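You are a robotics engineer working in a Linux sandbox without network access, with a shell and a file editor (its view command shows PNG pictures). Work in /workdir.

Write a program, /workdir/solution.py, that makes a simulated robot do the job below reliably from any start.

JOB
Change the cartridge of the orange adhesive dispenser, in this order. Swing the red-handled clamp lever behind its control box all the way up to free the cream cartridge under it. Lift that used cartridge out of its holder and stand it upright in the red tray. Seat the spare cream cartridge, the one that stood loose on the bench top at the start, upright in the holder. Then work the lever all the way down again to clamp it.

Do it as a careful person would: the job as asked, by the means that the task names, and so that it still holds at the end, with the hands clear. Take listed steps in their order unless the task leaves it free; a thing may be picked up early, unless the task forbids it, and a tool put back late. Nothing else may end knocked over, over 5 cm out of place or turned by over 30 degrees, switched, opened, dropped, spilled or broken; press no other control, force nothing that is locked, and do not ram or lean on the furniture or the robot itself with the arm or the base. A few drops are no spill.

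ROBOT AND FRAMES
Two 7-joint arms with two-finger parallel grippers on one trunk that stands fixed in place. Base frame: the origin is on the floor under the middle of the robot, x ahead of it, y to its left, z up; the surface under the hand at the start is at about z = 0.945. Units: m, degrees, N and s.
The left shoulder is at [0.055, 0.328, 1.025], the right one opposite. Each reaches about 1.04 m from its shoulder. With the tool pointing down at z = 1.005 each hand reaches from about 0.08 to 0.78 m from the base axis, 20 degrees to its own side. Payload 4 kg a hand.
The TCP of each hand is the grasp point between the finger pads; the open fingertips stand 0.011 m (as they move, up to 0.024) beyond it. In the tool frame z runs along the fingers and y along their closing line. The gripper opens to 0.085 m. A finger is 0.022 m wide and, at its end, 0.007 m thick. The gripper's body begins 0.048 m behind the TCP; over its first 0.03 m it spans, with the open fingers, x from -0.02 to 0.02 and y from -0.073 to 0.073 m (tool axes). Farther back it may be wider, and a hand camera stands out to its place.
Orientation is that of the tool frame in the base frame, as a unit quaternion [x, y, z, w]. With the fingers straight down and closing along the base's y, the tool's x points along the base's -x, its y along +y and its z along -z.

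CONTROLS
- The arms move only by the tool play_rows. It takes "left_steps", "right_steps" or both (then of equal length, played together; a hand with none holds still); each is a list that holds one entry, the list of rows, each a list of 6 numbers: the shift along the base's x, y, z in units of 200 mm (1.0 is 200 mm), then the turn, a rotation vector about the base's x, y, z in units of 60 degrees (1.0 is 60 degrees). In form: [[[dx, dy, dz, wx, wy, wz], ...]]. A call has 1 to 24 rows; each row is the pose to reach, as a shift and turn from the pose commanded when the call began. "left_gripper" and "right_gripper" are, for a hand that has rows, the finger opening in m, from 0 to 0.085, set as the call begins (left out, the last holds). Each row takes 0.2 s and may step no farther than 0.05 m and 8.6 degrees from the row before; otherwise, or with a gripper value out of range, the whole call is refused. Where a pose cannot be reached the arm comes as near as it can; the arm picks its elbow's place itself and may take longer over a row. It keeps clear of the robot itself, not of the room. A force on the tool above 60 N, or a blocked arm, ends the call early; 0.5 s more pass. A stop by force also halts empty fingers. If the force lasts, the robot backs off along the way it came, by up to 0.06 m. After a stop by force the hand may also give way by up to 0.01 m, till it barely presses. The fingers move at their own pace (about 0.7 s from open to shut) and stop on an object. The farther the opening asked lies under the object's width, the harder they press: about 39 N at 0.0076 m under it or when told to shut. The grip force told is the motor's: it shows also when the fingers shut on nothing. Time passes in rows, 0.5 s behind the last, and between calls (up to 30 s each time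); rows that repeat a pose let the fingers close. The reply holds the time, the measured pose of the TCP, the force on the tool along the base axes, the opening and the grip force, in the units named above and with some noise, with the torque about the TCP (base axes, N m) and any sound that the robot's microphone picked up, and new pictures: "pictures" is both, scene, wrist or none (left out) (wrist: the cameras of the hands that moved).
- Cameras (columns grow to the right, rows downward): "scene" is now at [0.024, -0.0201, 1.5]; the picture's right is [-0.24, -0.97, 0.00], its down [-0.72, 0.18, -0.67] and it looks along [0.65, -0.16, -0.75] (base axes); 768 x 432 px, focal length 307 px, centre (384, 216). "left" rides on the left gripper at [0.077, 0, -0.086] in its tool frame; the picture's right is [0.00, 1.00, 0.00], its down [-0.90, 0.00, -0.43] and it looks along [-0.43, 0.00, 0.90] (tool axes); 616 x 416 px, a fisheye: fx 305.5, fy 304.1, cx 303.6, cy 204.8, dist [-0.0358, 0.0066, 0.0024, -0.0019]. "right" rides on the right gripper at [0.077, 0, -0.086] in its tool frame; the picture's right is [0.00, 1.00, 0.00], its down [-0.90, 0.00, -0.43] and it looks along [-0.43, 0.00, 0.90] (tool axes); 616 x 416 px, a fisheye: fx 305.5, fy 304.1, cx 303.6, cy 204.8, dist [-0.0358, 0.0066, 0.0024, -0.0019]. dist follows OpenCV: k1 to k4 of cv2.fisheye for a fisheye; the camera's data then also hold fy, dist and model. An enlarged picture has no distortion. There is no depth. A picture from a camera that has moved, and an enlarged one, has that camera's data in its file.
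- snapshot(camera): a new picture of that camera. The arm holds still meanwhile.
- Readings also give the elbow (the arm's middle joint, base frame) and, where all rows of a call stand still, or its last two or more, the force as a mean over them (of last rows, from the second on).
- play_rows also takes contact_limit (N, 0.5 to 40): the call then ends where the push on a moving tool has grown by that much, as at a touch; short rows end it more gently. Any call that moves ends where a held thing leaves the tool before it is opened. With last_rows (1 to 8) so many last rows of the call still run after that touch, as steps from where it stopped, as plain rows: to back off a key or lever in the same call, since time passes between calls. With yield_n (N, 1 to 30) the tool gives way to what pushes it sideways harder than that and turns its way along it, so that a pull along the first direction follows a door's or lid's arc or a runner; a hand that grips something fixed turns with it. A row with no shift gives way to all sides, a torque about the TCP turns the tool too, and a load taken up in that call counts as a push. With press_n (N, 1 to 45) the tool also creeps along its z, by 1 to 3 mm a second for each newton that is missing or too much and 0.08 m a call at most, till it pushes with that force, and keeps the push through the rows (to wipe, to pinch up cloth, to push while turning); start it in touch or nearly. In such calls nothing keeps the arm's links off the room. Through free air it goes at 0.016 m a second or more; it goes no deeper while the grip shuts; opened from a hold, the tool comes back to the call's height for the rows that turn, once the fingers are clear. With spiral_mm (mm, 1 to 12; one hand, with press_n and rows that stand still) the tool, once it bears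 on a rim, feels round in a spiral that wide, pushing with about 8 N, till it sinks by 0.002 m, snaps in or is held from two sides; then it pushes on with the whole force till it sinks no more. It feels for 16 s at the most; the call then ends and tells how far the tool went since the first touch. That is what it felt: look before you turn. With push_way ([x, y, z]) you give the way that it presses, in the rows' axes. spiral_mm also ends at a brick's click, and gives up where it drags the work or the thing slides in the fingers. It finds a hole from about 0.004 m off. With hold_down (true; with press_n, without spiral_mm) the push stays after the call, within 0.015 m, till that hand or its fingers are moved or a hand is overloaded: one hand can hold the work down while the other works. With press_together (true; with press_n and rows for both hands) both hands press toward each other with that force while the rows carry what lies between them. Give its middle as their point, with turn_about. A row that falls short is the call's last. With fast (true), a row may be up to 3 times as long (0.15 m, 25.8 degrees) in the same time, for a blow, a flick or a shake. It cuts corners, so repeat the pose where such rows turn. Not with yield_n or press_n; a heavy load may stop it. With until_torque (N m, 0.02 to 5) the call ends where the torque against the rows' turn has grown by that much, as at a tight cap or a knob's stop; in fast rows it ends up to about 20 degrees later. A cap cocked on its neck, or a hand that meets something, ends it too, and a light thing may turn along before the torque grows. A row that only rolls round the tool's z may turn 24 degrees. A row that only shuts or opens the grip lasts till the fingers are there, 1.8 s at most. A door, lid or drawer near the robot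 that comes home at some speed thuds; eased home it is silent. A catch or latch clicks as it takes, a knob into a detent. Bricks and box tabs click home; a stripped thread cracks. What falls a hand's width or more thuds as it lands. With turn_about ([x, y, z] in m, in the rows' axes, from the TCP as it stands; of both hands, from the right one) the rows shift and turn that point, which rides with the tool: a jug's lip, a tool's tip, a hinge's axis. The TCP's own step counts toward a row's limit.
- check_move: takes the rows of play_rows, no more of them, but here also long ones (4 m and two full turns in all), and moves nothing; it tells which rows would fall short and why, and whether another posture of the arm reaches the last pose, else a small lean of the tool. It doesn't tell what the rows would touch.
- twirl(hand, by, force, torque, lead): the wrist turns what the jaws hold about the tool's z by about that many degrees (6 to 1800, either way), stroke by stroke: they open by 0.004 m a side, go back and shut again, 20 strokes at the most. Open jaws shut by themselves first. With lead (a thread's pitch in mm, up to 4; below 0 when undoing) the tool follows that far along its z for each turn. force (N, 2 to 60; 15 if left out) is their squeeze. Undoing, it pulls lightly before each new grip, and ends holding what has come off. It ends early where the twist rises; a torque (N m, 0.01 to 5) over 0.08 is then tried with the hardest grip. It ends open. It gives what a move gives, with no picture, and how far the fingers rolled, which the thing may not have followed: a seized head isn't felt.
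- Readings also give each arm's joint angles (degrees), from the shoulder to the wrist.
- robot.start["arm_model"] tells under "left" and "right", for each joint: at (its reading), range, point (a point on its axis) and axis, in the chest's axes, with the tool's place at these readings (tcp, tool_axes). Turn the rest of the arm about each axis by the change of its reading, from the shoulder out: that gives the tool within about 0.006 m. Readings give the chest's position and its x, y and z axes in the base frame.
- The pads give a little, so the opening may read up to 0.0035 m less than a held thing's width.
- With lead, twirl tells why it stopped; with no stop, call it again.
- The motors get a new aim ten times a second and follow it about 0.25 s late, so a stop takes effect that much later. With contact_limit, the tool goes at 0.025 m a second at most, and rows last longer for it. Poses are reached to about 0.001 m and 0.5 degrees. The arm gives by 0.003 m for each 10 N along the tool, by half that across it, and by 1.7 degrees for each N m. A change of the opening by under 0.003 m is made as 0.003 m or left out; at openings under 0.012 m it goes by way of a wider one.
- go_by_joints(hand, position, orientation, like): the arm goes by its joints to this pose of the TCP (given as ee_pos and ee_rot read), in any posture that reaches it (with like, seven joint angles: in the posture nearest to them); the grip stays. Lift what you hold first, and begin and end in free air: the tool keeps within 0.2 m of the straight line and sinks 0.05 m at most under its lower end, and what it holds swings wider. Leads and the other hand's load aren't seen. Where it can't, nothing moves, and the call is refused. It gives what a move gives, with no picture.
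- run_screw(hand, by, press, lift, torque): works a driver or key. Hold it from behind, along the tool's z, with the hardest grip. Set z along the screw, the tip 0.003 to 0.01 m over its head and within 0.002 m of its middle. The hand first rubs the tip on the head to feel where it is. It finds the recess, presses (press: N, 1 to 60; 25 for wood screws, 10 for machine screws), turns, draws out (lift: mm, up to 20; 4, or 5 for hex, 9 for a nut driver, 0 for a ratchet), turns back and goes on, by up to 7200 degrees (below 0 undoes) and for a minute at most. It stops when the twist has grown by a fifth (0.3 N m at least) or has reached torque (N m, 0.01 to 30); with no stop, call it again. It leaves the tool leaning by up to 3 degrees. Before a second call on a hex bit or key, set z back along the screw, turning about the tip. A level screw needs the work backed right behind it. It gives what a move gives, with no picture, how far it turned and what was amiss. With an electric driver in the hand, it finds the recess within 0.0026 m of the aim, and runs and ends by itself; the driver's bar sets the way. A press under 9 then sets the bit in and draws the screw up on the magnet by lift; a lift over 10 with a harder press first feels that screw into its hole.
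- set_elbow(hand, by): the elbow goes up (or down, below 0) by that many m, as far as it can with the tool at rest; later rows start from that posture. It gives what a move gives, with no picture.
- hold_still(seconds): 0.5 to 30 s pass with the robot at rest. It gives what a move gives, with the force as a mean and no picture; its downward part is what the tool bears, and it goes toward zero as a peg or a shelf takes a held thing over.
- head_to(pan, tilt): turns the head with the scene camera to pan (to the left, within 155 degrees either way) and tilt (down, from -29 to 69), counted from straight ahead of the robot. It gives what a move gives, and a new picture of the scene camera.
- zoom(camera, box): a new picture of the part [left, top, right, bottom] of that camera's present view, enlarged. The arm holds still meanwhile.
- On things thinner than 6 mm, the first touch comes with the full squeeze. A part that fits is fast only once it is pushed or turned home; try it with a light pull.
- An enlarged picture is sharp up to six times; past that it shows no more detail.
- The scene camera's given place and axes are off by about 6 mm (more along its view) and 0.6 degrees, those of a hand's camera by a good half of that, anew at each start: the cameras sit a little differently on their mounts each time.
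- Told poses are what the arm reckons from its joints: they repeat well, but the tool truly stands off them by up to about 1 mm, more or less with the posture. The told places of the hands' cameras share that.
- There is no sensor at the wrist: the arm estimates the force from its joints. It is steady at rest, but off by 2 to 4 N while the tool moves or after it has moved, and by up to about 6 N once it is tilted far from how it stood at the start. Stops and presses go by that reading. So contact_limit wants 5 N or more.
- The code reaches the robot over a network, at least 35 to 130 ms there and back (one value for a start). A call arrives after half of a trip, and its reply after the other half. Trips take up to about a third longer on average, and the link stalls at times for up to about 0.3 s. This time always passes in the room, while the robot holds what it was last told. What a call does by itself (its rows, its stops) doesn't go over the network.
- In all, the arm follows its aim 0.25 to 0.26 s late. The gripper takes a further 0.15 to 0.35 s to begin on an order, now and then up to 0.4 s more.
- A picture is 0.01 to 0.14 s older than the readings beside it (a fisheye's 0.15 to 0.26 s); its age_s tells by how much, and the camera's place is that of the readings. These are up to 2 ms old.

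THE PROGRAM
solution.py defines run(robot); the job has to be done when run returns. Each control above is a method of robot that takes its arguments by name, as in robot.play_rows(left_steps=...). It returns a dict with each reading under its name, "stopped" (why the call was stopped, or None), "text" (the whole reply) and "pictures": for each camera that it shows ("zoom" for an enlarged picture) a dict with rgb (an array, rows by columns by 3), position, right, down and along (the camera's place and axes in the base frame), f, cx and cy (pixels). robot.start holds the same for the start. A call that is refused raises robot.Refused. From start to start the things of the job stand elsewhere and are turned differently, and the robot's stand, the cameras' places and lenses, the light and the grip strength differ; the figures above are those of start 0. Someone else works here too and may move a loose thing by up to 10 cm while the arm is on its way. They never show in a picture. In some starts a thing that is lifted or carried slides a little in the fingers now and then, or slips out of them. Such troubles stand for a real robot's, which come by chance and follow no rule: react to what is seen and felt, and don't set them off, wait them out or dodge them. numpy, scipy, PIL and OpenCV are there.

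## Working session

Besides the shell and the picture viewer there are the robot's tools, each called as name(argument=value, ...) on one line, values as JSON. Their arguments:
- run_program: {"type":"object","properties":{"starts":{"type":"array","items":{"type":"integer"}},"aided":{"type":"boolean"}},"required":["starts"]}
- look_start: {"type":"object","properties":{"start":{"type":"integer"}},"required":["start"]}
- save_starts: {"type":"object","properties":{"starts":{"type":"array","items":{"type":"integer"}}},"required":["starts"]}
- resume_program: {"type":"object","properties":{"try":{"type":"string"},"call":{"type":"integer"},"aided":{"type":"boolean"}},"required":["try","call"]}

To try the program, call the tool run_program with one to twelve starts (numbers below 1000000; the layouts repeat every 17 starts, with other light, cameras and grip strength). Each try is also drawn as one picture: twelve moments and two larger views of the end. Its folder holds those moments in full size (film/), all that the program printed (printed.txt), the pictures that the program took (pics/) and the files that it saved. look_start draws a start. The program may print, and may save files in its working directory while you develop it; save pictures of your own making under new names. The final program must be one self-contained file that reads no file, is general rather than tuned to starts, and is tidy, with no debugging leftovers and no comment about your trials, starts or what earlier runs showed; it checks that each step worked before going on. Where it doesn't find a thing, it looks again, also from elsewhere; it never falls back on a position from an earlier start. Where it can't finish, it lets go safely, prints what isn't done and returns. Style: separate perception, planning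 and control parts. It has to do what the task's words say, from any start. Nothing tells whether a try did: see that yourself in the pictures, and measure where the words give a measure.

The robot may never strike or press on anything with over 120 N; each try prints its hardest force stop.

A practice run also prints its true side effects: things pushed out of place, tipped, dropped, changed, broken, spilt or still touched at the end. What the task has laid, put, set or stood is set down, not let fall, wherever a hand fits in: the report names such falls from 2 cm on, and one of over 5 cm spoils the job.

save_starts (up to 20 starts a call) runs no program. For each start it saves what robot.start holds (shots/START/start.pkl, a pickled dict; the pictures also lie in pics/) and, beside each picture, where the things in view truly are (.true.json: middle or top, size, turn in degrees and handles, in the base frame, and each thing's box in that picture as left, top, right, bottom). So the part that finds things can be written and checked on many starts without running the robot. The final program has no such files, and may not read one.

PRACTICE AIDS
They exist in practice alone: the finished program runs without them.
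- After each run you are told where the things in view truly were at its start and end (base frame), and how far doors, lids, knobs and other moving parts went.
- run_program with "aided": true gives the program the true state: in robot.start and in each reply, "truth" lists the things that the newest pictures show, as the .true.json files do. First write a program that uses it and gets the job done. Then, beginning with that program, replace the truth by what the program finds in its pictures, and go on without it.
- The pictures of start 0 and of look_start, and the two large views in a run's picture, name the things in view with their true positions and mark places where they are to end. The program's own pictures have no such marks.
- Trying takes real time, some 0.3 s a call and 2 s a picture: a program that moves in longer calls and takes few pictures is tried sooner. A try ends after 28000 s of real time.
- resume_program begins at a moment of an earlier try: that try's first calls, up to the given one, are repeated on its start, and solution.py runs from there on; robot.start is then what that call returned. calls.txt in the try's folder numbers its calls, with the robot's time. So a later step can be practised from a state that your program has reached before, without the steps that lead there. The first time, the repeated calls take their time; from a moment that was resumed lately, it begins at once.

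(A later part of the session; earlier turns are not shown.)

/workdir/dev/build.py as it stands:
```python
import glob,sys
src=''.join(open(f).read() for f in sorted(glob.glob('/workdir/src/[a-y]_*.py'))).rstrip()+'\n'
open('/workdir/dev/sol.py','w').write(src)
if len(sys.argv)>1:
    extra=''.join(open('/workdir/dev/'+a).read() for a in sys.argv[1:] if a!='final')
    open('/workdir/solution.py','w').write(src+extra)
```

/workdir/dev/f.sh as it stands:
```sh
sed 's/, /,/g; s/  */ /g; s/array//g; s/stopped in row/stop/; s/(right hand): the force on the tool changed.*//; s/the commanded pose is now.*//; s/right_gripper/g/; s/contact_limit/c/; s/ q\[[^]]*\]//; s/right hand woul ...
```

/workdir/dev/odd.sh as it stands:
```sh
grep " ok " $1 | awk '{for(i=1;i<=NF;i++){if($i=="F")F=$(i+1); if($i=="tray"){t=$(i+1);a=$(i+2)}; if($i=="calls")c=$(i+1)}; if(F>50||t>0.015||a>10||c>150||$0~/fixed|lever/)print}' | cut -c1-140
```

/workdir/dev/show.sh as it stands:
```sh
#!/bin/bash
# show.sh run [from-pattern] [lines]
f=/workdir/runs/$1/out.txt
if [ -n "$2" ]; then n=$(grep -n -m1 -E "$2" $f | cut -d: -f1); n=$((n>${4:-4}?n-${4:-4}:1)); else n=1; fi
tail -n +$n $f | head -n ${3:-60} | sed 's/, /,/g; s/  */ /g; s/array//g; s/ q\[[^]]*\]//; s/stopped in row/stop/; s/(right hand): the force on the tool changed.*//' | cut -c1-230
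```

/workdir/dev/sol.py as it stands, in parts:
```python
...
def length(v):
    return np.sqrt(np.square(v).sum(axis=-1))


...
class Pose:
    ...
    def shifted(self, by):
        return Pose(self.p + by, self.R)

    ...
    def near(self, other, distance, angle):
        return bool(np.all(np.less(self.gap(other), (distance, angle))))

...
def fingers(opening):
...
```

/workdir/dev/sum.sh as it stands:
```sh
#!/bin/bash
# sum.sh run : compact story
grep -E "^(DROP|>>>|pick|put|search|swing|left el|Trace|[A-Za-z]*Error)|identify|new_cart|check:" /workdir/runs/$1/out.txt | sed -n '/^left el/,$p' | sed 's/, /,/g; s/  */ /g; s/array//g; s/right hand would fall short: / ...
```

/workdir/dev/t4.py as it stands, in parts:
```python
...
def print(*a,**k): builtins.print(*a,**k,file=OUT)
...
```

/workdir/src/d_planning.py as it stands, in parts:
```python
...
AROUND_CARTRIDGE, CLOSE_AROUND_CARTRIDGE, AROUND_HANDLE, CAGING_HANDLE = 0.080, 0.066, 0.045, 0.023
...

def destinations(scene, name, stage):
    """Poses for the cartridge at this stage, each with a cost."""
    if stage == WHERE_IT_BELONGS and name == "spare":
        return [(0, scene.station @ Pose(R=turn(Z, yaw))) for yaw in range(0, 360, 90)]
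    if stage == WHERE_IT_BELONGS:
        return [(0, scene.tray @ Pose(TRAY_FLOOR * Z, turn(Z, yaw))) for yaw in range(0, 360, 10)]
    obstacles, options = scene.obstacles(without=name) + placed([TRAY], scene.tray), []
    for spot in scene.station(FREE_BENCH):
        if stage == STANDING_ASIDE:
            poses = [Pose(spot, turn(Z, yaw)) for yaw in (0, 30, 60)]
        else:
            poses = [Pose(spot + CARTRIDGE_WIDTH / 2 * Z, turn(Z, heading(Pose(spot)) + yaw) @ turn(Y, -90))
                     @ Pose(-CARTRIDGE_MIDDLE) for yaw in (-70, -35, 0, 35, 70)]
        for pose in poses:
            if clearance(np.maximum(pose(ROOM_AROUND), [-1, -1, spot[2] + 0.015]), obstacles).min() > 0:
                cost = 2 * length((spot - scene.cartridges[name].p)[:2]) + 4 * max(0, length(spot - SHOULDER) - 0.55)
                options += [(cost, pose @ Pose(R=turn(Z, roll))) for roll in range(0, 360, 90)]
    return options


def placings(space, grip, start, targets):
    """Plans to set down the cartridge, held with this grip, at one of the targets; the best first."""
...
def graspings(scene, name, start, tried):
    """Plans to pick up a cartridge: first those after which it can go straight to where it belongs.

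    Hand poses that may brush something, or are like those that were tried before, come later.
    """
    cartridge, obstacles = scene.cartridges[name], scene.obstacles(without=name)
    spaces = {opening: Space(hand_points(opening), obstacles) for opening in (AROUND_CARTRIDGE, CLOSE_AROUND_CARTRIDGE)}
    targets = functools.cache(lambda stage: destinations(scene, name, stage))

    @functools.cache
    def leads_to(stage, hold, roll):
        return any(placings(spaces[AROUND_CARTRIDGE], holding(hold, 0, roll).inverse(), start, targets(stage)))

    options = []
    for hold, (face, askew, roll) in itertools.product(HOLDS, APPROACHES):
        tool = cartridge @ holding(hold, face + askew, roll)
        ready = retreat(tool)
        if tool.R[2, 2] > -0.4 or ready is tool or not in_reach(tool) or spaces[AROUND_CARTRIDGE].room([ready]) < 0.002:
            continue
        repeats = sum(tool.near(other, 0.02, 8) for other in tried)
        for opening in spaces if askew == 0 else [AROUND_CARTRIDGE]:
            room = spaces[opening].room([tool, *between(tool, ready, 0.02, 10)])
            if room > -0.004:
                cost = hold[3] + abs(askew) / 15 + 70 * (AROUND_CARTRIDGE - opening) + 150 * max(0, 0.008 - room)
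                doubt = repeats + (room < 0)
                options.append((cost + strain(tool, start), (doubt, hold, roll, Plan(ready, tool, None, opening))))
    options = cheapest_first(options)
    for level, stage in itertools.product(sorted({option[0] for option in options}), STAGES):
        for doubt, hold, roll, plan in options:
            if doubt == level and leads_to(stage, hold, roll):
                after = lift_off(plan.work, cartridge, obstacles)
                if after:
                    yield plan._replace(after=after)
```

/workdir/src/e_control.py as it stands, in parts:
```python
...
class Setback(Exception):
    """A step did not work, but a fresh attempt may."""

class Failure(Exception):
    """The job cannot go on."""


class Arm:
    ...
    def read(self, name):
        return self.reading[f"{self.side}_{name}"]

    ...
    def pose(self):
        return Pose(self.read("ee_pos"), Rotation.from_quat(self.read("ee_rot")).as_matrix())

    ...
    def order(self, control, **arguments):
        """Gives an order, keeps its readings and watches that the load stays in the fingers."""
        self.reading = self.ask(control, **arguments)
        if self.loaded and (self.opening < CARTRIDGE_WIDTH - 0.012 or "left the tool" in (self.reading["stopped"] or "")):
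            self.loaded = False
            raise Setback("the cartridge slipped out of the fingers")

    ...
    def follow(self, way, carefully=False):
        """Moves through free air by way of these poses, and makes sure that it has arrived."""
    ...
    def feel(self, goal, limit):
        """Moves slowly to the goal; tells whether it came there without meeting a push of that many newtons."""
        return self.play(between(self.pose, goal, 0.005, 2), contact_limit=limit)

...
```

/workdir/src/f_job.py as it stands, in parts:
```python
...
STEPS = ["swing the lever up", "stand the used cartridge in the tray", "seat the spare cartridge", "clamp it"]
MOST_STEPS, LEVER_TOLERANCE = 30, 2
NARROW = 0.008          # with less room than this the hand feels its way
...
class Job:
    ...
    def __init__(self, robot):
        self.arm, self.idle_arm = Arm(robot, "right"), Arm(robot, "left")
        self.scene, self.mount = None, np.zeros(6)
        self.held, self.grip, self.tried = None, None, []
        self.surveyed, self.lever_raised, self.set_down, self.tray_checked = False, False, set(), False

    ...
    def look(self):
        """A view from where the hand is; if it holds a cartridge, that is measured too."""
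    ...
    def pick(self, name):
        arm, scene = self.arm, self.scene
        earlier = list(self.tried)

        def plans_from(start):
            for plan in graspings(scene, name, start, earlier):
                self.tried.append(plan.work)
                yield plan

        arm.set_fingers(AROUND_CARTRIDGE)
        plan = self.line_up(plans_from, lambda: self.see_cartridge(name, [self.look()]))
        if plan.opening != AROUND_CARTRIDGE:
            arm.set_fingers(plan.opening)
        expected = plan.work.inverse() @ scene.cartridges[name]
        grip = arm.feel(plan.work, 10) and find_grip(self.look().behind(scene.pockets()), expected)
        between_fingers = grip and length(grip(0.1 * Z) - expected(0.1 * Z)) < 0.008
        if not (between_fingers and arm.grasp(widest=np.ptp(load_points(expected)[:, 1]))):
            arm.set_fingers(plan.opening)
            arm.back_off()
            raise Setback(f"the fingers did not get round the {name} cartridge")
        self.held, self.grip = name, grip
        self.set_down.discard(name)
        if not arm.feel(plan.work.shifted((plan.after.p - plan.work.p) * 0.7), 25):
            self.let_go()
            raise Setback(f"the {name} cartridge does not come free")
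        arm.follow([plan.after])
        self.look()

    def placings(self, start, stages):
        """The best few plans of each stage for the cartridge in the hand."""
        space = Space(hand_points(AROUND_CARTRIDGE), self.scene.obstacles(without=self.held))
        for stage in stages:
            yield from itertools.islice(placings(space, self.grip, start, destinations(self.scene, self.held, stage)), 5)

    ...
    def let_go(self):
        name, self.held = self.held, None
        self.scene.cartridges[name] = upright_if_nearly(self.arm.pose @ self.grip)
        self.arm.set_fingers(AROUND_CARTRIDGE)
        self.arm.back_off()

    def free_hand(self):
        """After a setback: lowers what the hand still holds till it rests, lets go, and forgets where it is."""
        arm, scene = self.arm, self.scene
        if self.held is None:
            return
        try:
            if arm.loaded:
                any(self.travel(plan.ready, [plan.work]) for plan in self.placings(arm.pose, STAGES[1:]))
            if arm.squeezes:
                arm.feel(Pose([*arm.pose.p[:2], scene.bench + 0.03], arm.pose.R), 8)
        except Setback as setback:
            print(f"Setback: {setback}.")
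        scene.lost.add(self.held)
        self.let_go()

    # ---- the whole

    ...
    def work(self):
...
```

```bash
cd /workdir/dev; ./sum.sh 013_start56; cat ../runs/013_start56/printed.txt; ./sum.sh 013_start58
```

```text
left elbow [-0.0532,0.51,1.388]
swing_lever 100
pick used
put used
DROP used [0.418 0.156 1.186]
>>> Setback: the cartridge slipped out of the fingers.
search
 new_cartridges [(([0.297,0.24 ,0.907]),86)] 1.4s 
 check: row 3,4 (row 3: the arm would meet the robot's body; short by 0.034 m and 11.0 degrees; no clear posture reaches the last pose from here; it does with the tool tu
 check: row 4,5,6 (row 4: the arm would meet the robot's body; short by 0.037 m and 13.0 degrees; no clear posture reaches the last pose from here; it does with the tool 
 check: row 3,4,5,6 (row 3: the arm would meet the robot's body; short by 0.007 m and 2.0 degrees; no clear posture reaches the last pose from here; it does with the tool
 check: row 6,7,8 (row 6: the arm would meet the robot's body; short by 0.016 m and 11.0 degrees; no clear posture reaches the last pose from here; it does with the tool 
 check: row 6,7,8,9,10 (row 6: the arm would meet the robot's body; short by 0.006 m and 4.0 degrees; no clear posture reaches the last pose from here; it does with the t
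 check: row 6,7,8,9,10 (row 6: the arm would meet the robot's body; short by 0.008 m and 5.0 degrees; no clear posture reaches the last pose from here; it does with the t
 check: row 12 (row 12: the arm would meet the robot's body; short by 0.005 m and 5.0 degrees; no clear posture reaches the last pose from here; it does with the tool tur
 check: row 13,14 (row 13: the arm would meet the robot's body; short by 0.007 m and 8.0 degrees; no clear posture reaches the last pose from here; it does with the tool 
 check: row 12 (row 12: the arm would meet the robot's body; short by 0.005 m and 5.0 degrees; no clear posture reaches the last pose from here; it does with the tool tur
 check: row 11,12,13,14,15 (row 11: the arm would meet the robot's body; short by 0.005 m and 8.0 degrees; no clear posture reaches the last pose from here; it does with 
 check: row 12,13,14,15,16,17 (row 12: the arm would meet the robot's body; short by 0.004 m and 7.0 degrees; no clear posture reaches the last pose from here; it does wi
 check: row 11,12,13,14,15 (row 11: the arm would meet the robot's body; short by 0.005 m and 8.0 degrees; no clear posture reaches the last pose from here; it does with 
 new_cartridges [(([0.297,0.24 ,0.907]),86)] 2.5s 
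 identify None 0.0s {'used': ([0.2971,0.24,0.9072],86,-128),'spare': ([0.3339,-0.0525,0.9341],0,-2)}
pick used
>>> Setback: the fingers did not get round the used cartridge.
pick used
>>> Setback: the fingers did not get round the used cartridge.
pick used
 new_cartridges [] 0.0s 
put used
>>> Setback: the hand finds no clear way.
search
 new_cartridges [(([0.31 ,0.243,0.904]),80)] 1.4s 
 check: row 2,3 (row 2: the arm would meet the robot's body; short by 0.01 m and 1.0 degrees; no clear posture reaches the last pose from here; it does with the tool turn
 check: row 3,4,5 (row 3: the arm would meet the robot's body; short by 0.016 m and 2.0 degrees; no clear posture reaches the last pose from here; it does with the tool t
 check: row 3,4,5 (row 3: the arm would meet the robot's body; short by 0.019 m and 2.0 degrees; no clear posture reaches the last pose from here; it does with the tool t
 check: row 4 (row 4: the arm would meet the robot's body; short by 0.009 m and 3.0 degrees; no clear posture reaches the last pose from here; it does with the tool turne
 check: row 4,5,6 (row 4: the arm would meet the robot's body; short by 0.023 m and 8.0 degrees; no clear posture reaches the last pose from here; it does with the tool t
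 check: row 4,5,6 (row 4: the arm would meet the robot's body; short by 0.025 m and 9.0 degrees; no clear posture reaches the last pose from here; it does with the tool t
 new_cartridges [(([0.311,0.241,0.905]),83)] 2.2s 
 identify None 0.0s {'used': ([0.3109,0.2413,0.9045],83,64),'spare': ([0.3336,-0.0525,0.9336],0,-1)}
pick used
>>> Setback: the fingers did not get round the used cartridge.
pick used
>>> Setback: the fingers did not get round the used cartridge.
pick used
put used
pick used
put used
pick spare
put spare
DROP spare [ 0.614 -0.054 1.187]
>>> Setback: the cartridge slipped out of the fingers.
search
 new_cartridges [(([ 0.626,-0.146, 0.886]),88)] 1.6s 
 new_cartridges [(([ 0.625,-0.145, 0.887]),91)] 3.0s 
 identify None 0.0s {'used': ([0.344,0.2451,0.9356],0,148),'spare': ([0.6248,-0.1454,0.8874],91,129)}
pick spare
put spare
pick spare
put spare
swing_lever 0
>>> Stopped: there were too many setbacks.
>>> The cartridge is changed and clamped.
Setback: the cartridge slipped out of the fingers.
Setback: the fingers did not get round the used cartridge.
Setback: the fingers did not get round the used cartridge.
Setback: the hand finds no clear way.
Setback: the fingers did not get round the used cartridge.
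Setback: the fingers did not get round the used cartridge.
Setback: the cartridge slipped out of the fingers.
Stopped: there were too many setbacks.
The cartridge is changed and clamped.
left elbow [-0.05,0.511,1.389]
swing_lever 100
pick used
put used
DROP used [0.507 0.011 1.188]
>>> Setback: the cartridge slipped out of the fingers.
search
 new_cartridges [(([0.389,0.159,0.889]),89)] 1.1s 
 new_cartridges [(([0.388,0.159,0.889]),90)] 1.7s 
 identify None 0.0s {'used': ([0.3882,0.1588,0.8895],90,168),'spare': ([0.3727,-0.0963,0.9366],0,-24)}
pick used
put used
pick spare
put spare
DROP spare [ 0.508 -0.072 1.174]
>>> Setback: the cartridge slipped out of the fingers.
search
>>> Setback: the used cartridge is not where it was.
search
 new_cartridges [] 2.4s 
 new_cartridges [(([ 0.654,-0.165, 0.884]),89)] 2.9s 
 new_cartridges [(([ 0.652,-0.163, 0.889]),91)] 4.3s 
 new_cartridges [] 3.4s 
 new_cartridges [] 3.8s 
 new_cartridges [] 3.1s 
 new_cartridges [(([0.234,0.095,0.938]),0)] 3.0s 
 new_cartridges [(([0.234,0.095,0.938]),0)] 1.5s 
 identify None 0.0s {'used': ([0.2335,0.0949,0.9376],0,18),'spare': ([0.6525,-0.163,0.8893],91,143)}
pick spare
put spare
swing_lever 0
>>> The cartridge is changed and clamped.
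```

```bash
cd /workdir/dev; n=$(grep -n "identify" ../runs/013_start56/out.txt | head -1 | cut -d: -f1); tail -n +$n ../runs/013_start56/out.txt | grep -v "check:" | head -n 75 | ./f.sh 170
```

```text
bash: ./f.sh: Permission denied
```

```bash
cd /workdir/dev; ./show.sh 013_start58 "DROP spare" 32 0 | ./f.sh 200
```

```text
bash: ./f.sh: Permission denied
```

```bash
cd /workdir/dev; n=$(grep -n "identify" ../runs/013_start56/out.txt | head -1 | cut -d: -f1); tail -n +$n ../runs/013_start56/out.txt | grep -v "check:" | head -n 75 | bash f.sh 170
```

```text
 identify None 0.0s {'used': ([0.2971,0.24,0.9072],86,-128),'spare': ([0.3339,-0.0525,0.9341],0,-2)}
 play t120.6 n3 p[0.2493,0.1928,1.1715] F[0.6,0.8,-0.9] w0.08/0.0 
 look 14 [0.249 0.1925 1.1718] a[ 5. -14. 21.] | T [([0.298,0.241,0.908],86),([0.335,-0.052,0.932],0)]
pick used
 play t122.7 n2 {'g': 0.08} p[0.249,0.1926,1.1717] F[0.9,0.6,-1.0] w0.08/0.0 
 play t126.2 n11 p[0.2517,0.2207,0.9776] F[-0.6,2.0,-1.6] w0.08/0.0 
 look 15 [0.2515 0.2209 0.9785] a[ 22. -23. -38.] | T [([0.298,0.241,0.908],86),([0.335,-0.052,0.932],0)]
 play t128.9 n1 p[0.251,0.2221,0.9785] F[-0.8,1.7,-1.8] w0.08/0.0 
 play t132.6 n16 {'c': 10} p[0.2809,0.2502,0.9198] F[0.9,0.5,4.5] w0.0824/2.0 
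 look 16 [0.2809 0.2503 0.9196] a[ 21. -23. -38.] | T [([0.312,0.251,0.908],86),([0.335,-0.052,0.932],0)]
 play t135.4 n2 {'g': 0.08} p[0.2809,0.2503,0.9196] F[0.8,0.1,5.1] w0.0829/3.3 
 play t136.5 n3 p[0.2501,0.2211,0.9778] F[1.3,1.4,-1.7] w0.08/0.2 
>>> Setback: the fingers did not get round the used cartridge.
 play t141.2 n20 p[0.3347,-0.1523,1.2348] F[1.3,-0.3,-1.5] w0.08/0.0 
 play t142.4 n3 p[0.3499,-0.2198,1.2346] F[-1.0,3.7,-1.9] w0.08/0.2 
pick used
 play t145.0 n2 {'g': 0.08} p[0.3499,-0.2198,1.2357] F[-0.3,2.3,-1.4] w0.08/0.0 
 play t150.2 n20 p[0.2329,0.2348,1.1391] F[1.0,1.0,-1.5] w0.08/0.1 
 play t151.8 n5 p[0.2319,0.2342,0.9786] F[1.4,0.8,-1.7] w0.08/0.1 
 look 17 [0.232 0.2342 0.9794] a[ 21. -23. -38.] | T [([0.306,0.243,0.908],86),([0.335,-0.052,0.932],0)]
 play t155.2 n3 p[0.2586,0.2293,0.9779] F[1.5,1.9,-1.0] w0.08/0.1 
 look 18 [0.259 0.229 0.9779] a[ 29. -12. -37.] | T [([0.306,0.243,0.908],86),([0.335,-0.052,0.932],0)]
 play t159.0 n7 p[0.2412,0.2197,0.9666] F[2.7,0.4,-2.1] w0.08/0.1 
 look 19 [0.2411 0.2194 0.9664] a[ 18. -45. -49.] | T [([0.306,0.243,0.908],86),([0.335,-0.052,0.932],0)]
 play t163.0 n7 p[0.2575,0.2289,0.9786] F[0.9,2.4,-3.1] w0.08/0.0 
 look 20 [0.2577 0.2283 0.9777] a[ 29. -12. -37.] | T [([0.306,0.243,0.908],86),([0.335,-0.052,0.932],0)]
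 play t167.0 n7 p[0.241,0.2197,0.9663] F[2.6,-0.3,-1.1] w0.08/0.0 
 play t170.7 n16 {'c': 10} p[0.2932,0.2404,0.9187] F[-2.0,-1.4,4.7] w0.0813/4.2 
 look 21 [0.2933 0.2404 0.9186] a[ 18. -45. -49.] | T [([0.322,0.254,0.908],86),([0.335,-0.052,0.932],0)]
 play t173.5 n2 {'g': 0.08} p[0.2933,0.2404,0.9186] F[-1.9,-1.3,4.6] w0.0813/3.6 
 play t174.9 n4 p[0.2413,0.2185,0.9663] F[2.1,0.2,-2.5] w0.08/0.1 
>>> Setback: the fingers did not get round the used cartridge.
 play t179.7 n18 p[0.3502,-0.2194,1.2342] F[0.9,1.3,-0.3] w0.08/0.0 
pick used
 play t181.8 n2 {'g': 0.08} p[0.3503,-0.2196,1.2354] F[-0.2,0.8,0.2] w0.08/0.1 
 play t187.3 n20 p[0.2509,0.2212,1.2008] F[2.1,0.4,-1.5] w0.08/0.0 
 play t189.3 n7 p[0.2518,0.233,0.9784] F[1.1,0.7,-0.5] w0.08/0.1 
 look 22 [0.252 0.2328 0.9785] a[ 8. -35. -45.] | T [([0.319,0.251,0.908],86),([0.335,-0.052,0.932],0)]
 new_cartridges [] 0.0s 
 play t193.6 n12 p[0.2209,0.153,1.2155] F[0.9,2.0,-1.0] w0.08/0.0 
 look 23 [0.2211 0.1531 1.2153] a[ 5. -14. 21.] | T [([0.319,0.251,0.908],86),([0.335,-0.052,0.932],0)]
 play t198.8 n13 p[0.3685,0.208,0.9593] F[-0.6,2.7,1.0] w0.08/0.0 
 play t200.4 n3 {'c': 20} p[0.3767,0.2108,0.9344] F[-1.0,2.3,0.3] w0.08/0.1 
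 look 24 [0.3771 0.2105 0.9347] a[ 6. 34. -46.] | T [([0.319,0.251,0.908],86),([0.335,-0.052,0.932],0)]
 play t203.0 n1 {'c': 20} p[0.3769,0.2131,0.9362] F[-1.4,2.4,0.5] w0.08/0.1 
 play t205.0 n7 {'c': 10} p[0.3605,0.2158,0.9111] F[0.1,1.5,0.9] w0.08/0.1 
 look 25 [0.3604 0.2159 0.9111] a[ 6. 34. -46.] | T [([0.319,0.251,0.908],86),([0.335,-0.052,0.932],0)]
 play t208.2 n2 {'g': 0.0} p[0.3607,0.2162,0.911] F[-0.6,1.5,0.7] w0.0568/32.4 
 play t211.7 n9 {'c': 25} p[0.3494,0.2161,0.951] F[0.0,2.8,-3.4] w0.056/29.9 
 play t212.5 n1 p[0.3439,0.2154,0.9678] F[0.5,1.9,-4.9] w0.056/29.6 
 look 26 [0.3442 0.2155 0.9683] a[ 6. 34. -47.] | held [-0.0197 0.0001 0.001 ] tilt 91.2 | T [([0.301,0.25,0.958],91),([0.335,-0.052,0.932],0)]
put used
>>> Setback: the hand finds no clear way.
 play t216.5 n16 {'c': 8} p[0.345,0.2154,0.9387] F[1.1,1.2,-5.0] w0.056/29.9 stop 9 
 play t218.8 n2 {'g': 0.08} p[0.3436,0.215,0.9381] F[1.9,1.6,-1.3] w0.0808/0.5 
 play t219.8 n2 p[0.3601,0.2117,0.9631] F[-0.3,1.1,-1.0] w0.0808/0.2 
 play t225.2 n20 p[0.3578,-0.1569,1.235] F[2.4,1.7,-0.1] w0.0808/0.0 
```

```bash
cd /workdir/dev; ./show.sh 013_start58 "DROP spare" 24 0 | cut -c1-200
```

```text
DROP spare [ 0.508 -0.072 1.174]
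 play t215.4 n3 {'right_gripper': 0.066} p[0.5765,-0.0592,1.1725] F[0.2,1.9,-0.7] w0.0664/0.1 
 play t217.9 n2 {'right_gripper': 0.0} p[0.5778,-0.0587,1.1728] F[0.1,1.2,-0.7] w0.0/23.7 
>>> Setback: the cartridge slipped out of the fingers.
free_hand
let_go
 play t219.8 n2 {'right_gripper': 0.08} p[0.5777,-0.0587,1.1727] F[0.1,1.1,-0.7] w0.0803/0.1 
 play t220.9 n3 p[0.567,-0.074,1.2451] F[1.5,1.6,-1.0] w0.0803/0.1 
go_home
 play t223.3 n8 p[0.35,-0.2206,1.2356] F[1.6,1.1,-0.3] w0.0803/0.0 
 go_b t224.9 n0 p[0.3499,-0.2196,1.2353] F[0.8,1.3,-0.4] w0.0803/0.1 
search
>>> Setback: the used cartridge is not where it was.
free_hand
go_home
 play t225.9 n1 p[0.35,-0.2195,1.2353] F[0.8,1.2,-0.4] w0.0803/0.0 
 go_b t226.7 n0 p[0.35,-0.2195,1.2353] F[0.7,1.2,-0.3] w0.0803/0.0 
search
 play t231.4 n20 p[0.4834,-0.0357,1.2846] F[0.3,-1.2,-0.8] w0.0803/0.1 
 look 25 [ 0.4834 -0.0358 1.2843] a[ 2. -15. -125.] | T [([0.234,0.095,0.936],0),([0.653,-0.164,0.888],90)]
 new_cartridges [] 2.4s 
 play t237.6 n8 p[0.4079,-0.0139,1.2438] F[1.7,1.4,0.2] w0.0803/0.1 
 look 26 [ 0.4081 -0.014 1.2436] a[ 6. -29. -169.] | T [([0.234,0.095,0.936],0),([0.653,-0.164,0.888],90)]
 new_cartridges [(([ 0.654,-0.165, 0.884]),89)] 2.9s 
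```

```bash
cd /workdir; rm -rf src_bak2; cp -r src src_bak2; python - <<'EOF'
import re
def sub(f,a,b):
    s=open(f).read(); assert s.count(a)==1,(f,a,s.count(a)); open(f,'w').write(s.replace(a,b))
P,C,J='src/d_planning.py','src/e_control.py','src/f_job.py'
sub(P,'''def destinations(scene, name, stage):
    """Poses for the cartridge at this stage, each with a cost."""''','''def destinations(scene, name, stage, origin):
    """Poses at this stage for the cartridge that is taken from the origin, each with a cost."""''')
sub(P,"length((spot - scene.cartridges[name].p)[:2])","length((spot - origin)[:2])")
sub(P,"destinations(scene, name, stage))","destinations(scene, name, stage, cartridge.p))")
sub(P,"Hand poses that may brush something, or are like those that were tried before, come later.","Hand poses that are askew, may brush something, or are like those that were tried in vain come later.")
sub(P,'''                cost = hold[3] + abs(askew) / 15 + 70 * (AROUND_CARTRIDGE - opening) + 150 * max(0, 0.008 - room)
                doubt = repeats + (room < 0)''','''                cost = hold[3] + abs(askew) / 15 + 70 * (AROUND_CARTRIDGE - opening) + 150 * max(0, 0.008 - room)
                doubt = repeats + int(room < 0) + int(askew != 0)''')
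sub(C,'''class Failure(Exception):''','''class Slip(Setback):
    """The load has left the fingers."""


class Failure(Exception):''')
sub(C,'raise Setback("the cartridge slipped out of the fingers")','raise Slip("the cartridge slipped out of the fingers")')
sub(J,"MOST_STEPS, LEVER_TOLERANCE = 30, 2","MOST_STEPS, LEVER_TOLERANCE = 40, 2")
sub(J,"self.held, self.grip, self.tried = None, None, []","self.held, self.grip, self.origin, self.tried = None, None, None, []")
sub(J,'''        self.held, self.grip = name, grip
        self.set_down.discard(name)
        if not arm.feel(plan.work.shifted((plan.after.p - plan.work.p) * 0.7), 25):
            self.let_go()
            raise Setback(f"the {name} cartridge does not come free")
        arm.follow([plan.after])
        self.look()
''','''        self.held, self.grip, self.origin = name, grip, scene.cartridges[name].p
        self.set_down.discard(name)
        if not (arm.feel(plan.after, 25) and arm.pose.near(plan.after, 0.01, 4)):
            arm.feel(plan.work, 8)
            self.let_go()
            raise Setback(f"the {name} cartridge does not come free")
        self.look()
''')
sub(J,'''            yield from itertools.islice(placings(space, self.grip, start, destinations(self.scene, self.held, stage)), 5)''',
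'''            targets = destinations(self.scene, self.held, stage, self.origin)
            yield from itertools.islice(placings(space, self.grip, start, targets), 5)''')
sub(J,'''                print(f"Setback: {setback}.")
                upset = True
''','''                print(f"Setback: {setback}.")
                upset = True
                if isinstance(setback, Slip):
                    self.tried.clear()
''')
EOF
cd dev; python build.py; cp r2.txt r2_old.txt; (time python sim.py r 0 136 > r3.txt) 2>&1 | grep real; grep -v " ok " r3.txt | cut -c1-170; bash odd.sh r3.txt
```

```text
real	9m29.360s
2 FAIL used rel [-0.087 -0.07   0.022] tilt 97 az -115 tray 0.0 0 calls 59 cpu 4 F 7 there were too many setbacks
8 FAIL used rel [-0.097  0.046  0.04 ] tilt 44 az 89 tray 0.0 0 calls 59 cpu 5 F 10 there were too many setbacks
20 FAIL spare rel [-0.212 -0.124  0.008] tilt 89 az -18 tray 0.0 0 calls 72 cpu 10 F 10 there were too many setbacks
35 FAIL used rel [-0.095  0.053  0.047] tilt 25 az 79 tray 0.0 0 calls 59 cpu 5 F 9 there were too many setbacks
39 FAIL used rel [-0.242  0.148  0.008] tilt 89 az 87 tray 0.005 1 calls 59 cpu 5 F 11 there were too many setbacks
57 FAIL spare rel [-0.104  0.051  0.043] tilt 38 az 91 tray 0.0 0 calls 76 cpu 7 F 15 there were too many setbacks
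97 FAIL spare rel [-0.083  0.013  0.027] tilt 68 az 78 tray 0.0 0 calls 75 cpu 7 F 8 there were too many setbacks
123 FAIL spare rel [-0.094  0.002  0.008] tilt 90 az 79 tray 0.0 0 calls 75 cpu 7 F 10 there were too many setbacks
124 FAIL spare rel [-0.074 -0.066  0.071] tilt 66 az -130 tray 0.0 0 calls 120 cpu 12 F 16 there were too many setbacks
131 FAIL spare rel [-0.084  0.014  0.03 ] tilt 63 az 80 tray 0.0 0 calls 75 cpu 8 F 17 there were too many setbacks
135 FAIL spare rel [-0.089  0.014  0.027] tilt 68 az 95 tray 0.0 0 calls 75 cpu 7 F 14 there were too many setbacks
31 ok spare rel [ 0.    -0.     0.065] tilt 0 az -179 tray 0.0 0 calls 73 cpu 5 F 52 
98 ok spare rel [0.016 0.016 0.084] tilt 32 az 38 tray 0.0 0 calls 116 cpu 17 F 24 fixed 
105 ok used rel [-0.28   0.082  0.079] tilt 18 az -44 tray 0.001 0 calls 171 cpu 21 F 29 fixed there were too many setbacks
117 ok used rel [-0.339  0.131  0.048] tilt 0 az -127 tray 0.0 0 calls 70 cpu 6 F 58 
126 ok spare rel [-0.291 -0.069  0.045] tilt 0 az 148 tray 0.0 0 calls 70 cpu 7 F 62 
```

```bash
cd /workdir/dev; python build.py dbg.py; df -h /workdir | tail -1
```

```text
/dev/vda        252G  2.2G   79G   3% /
```

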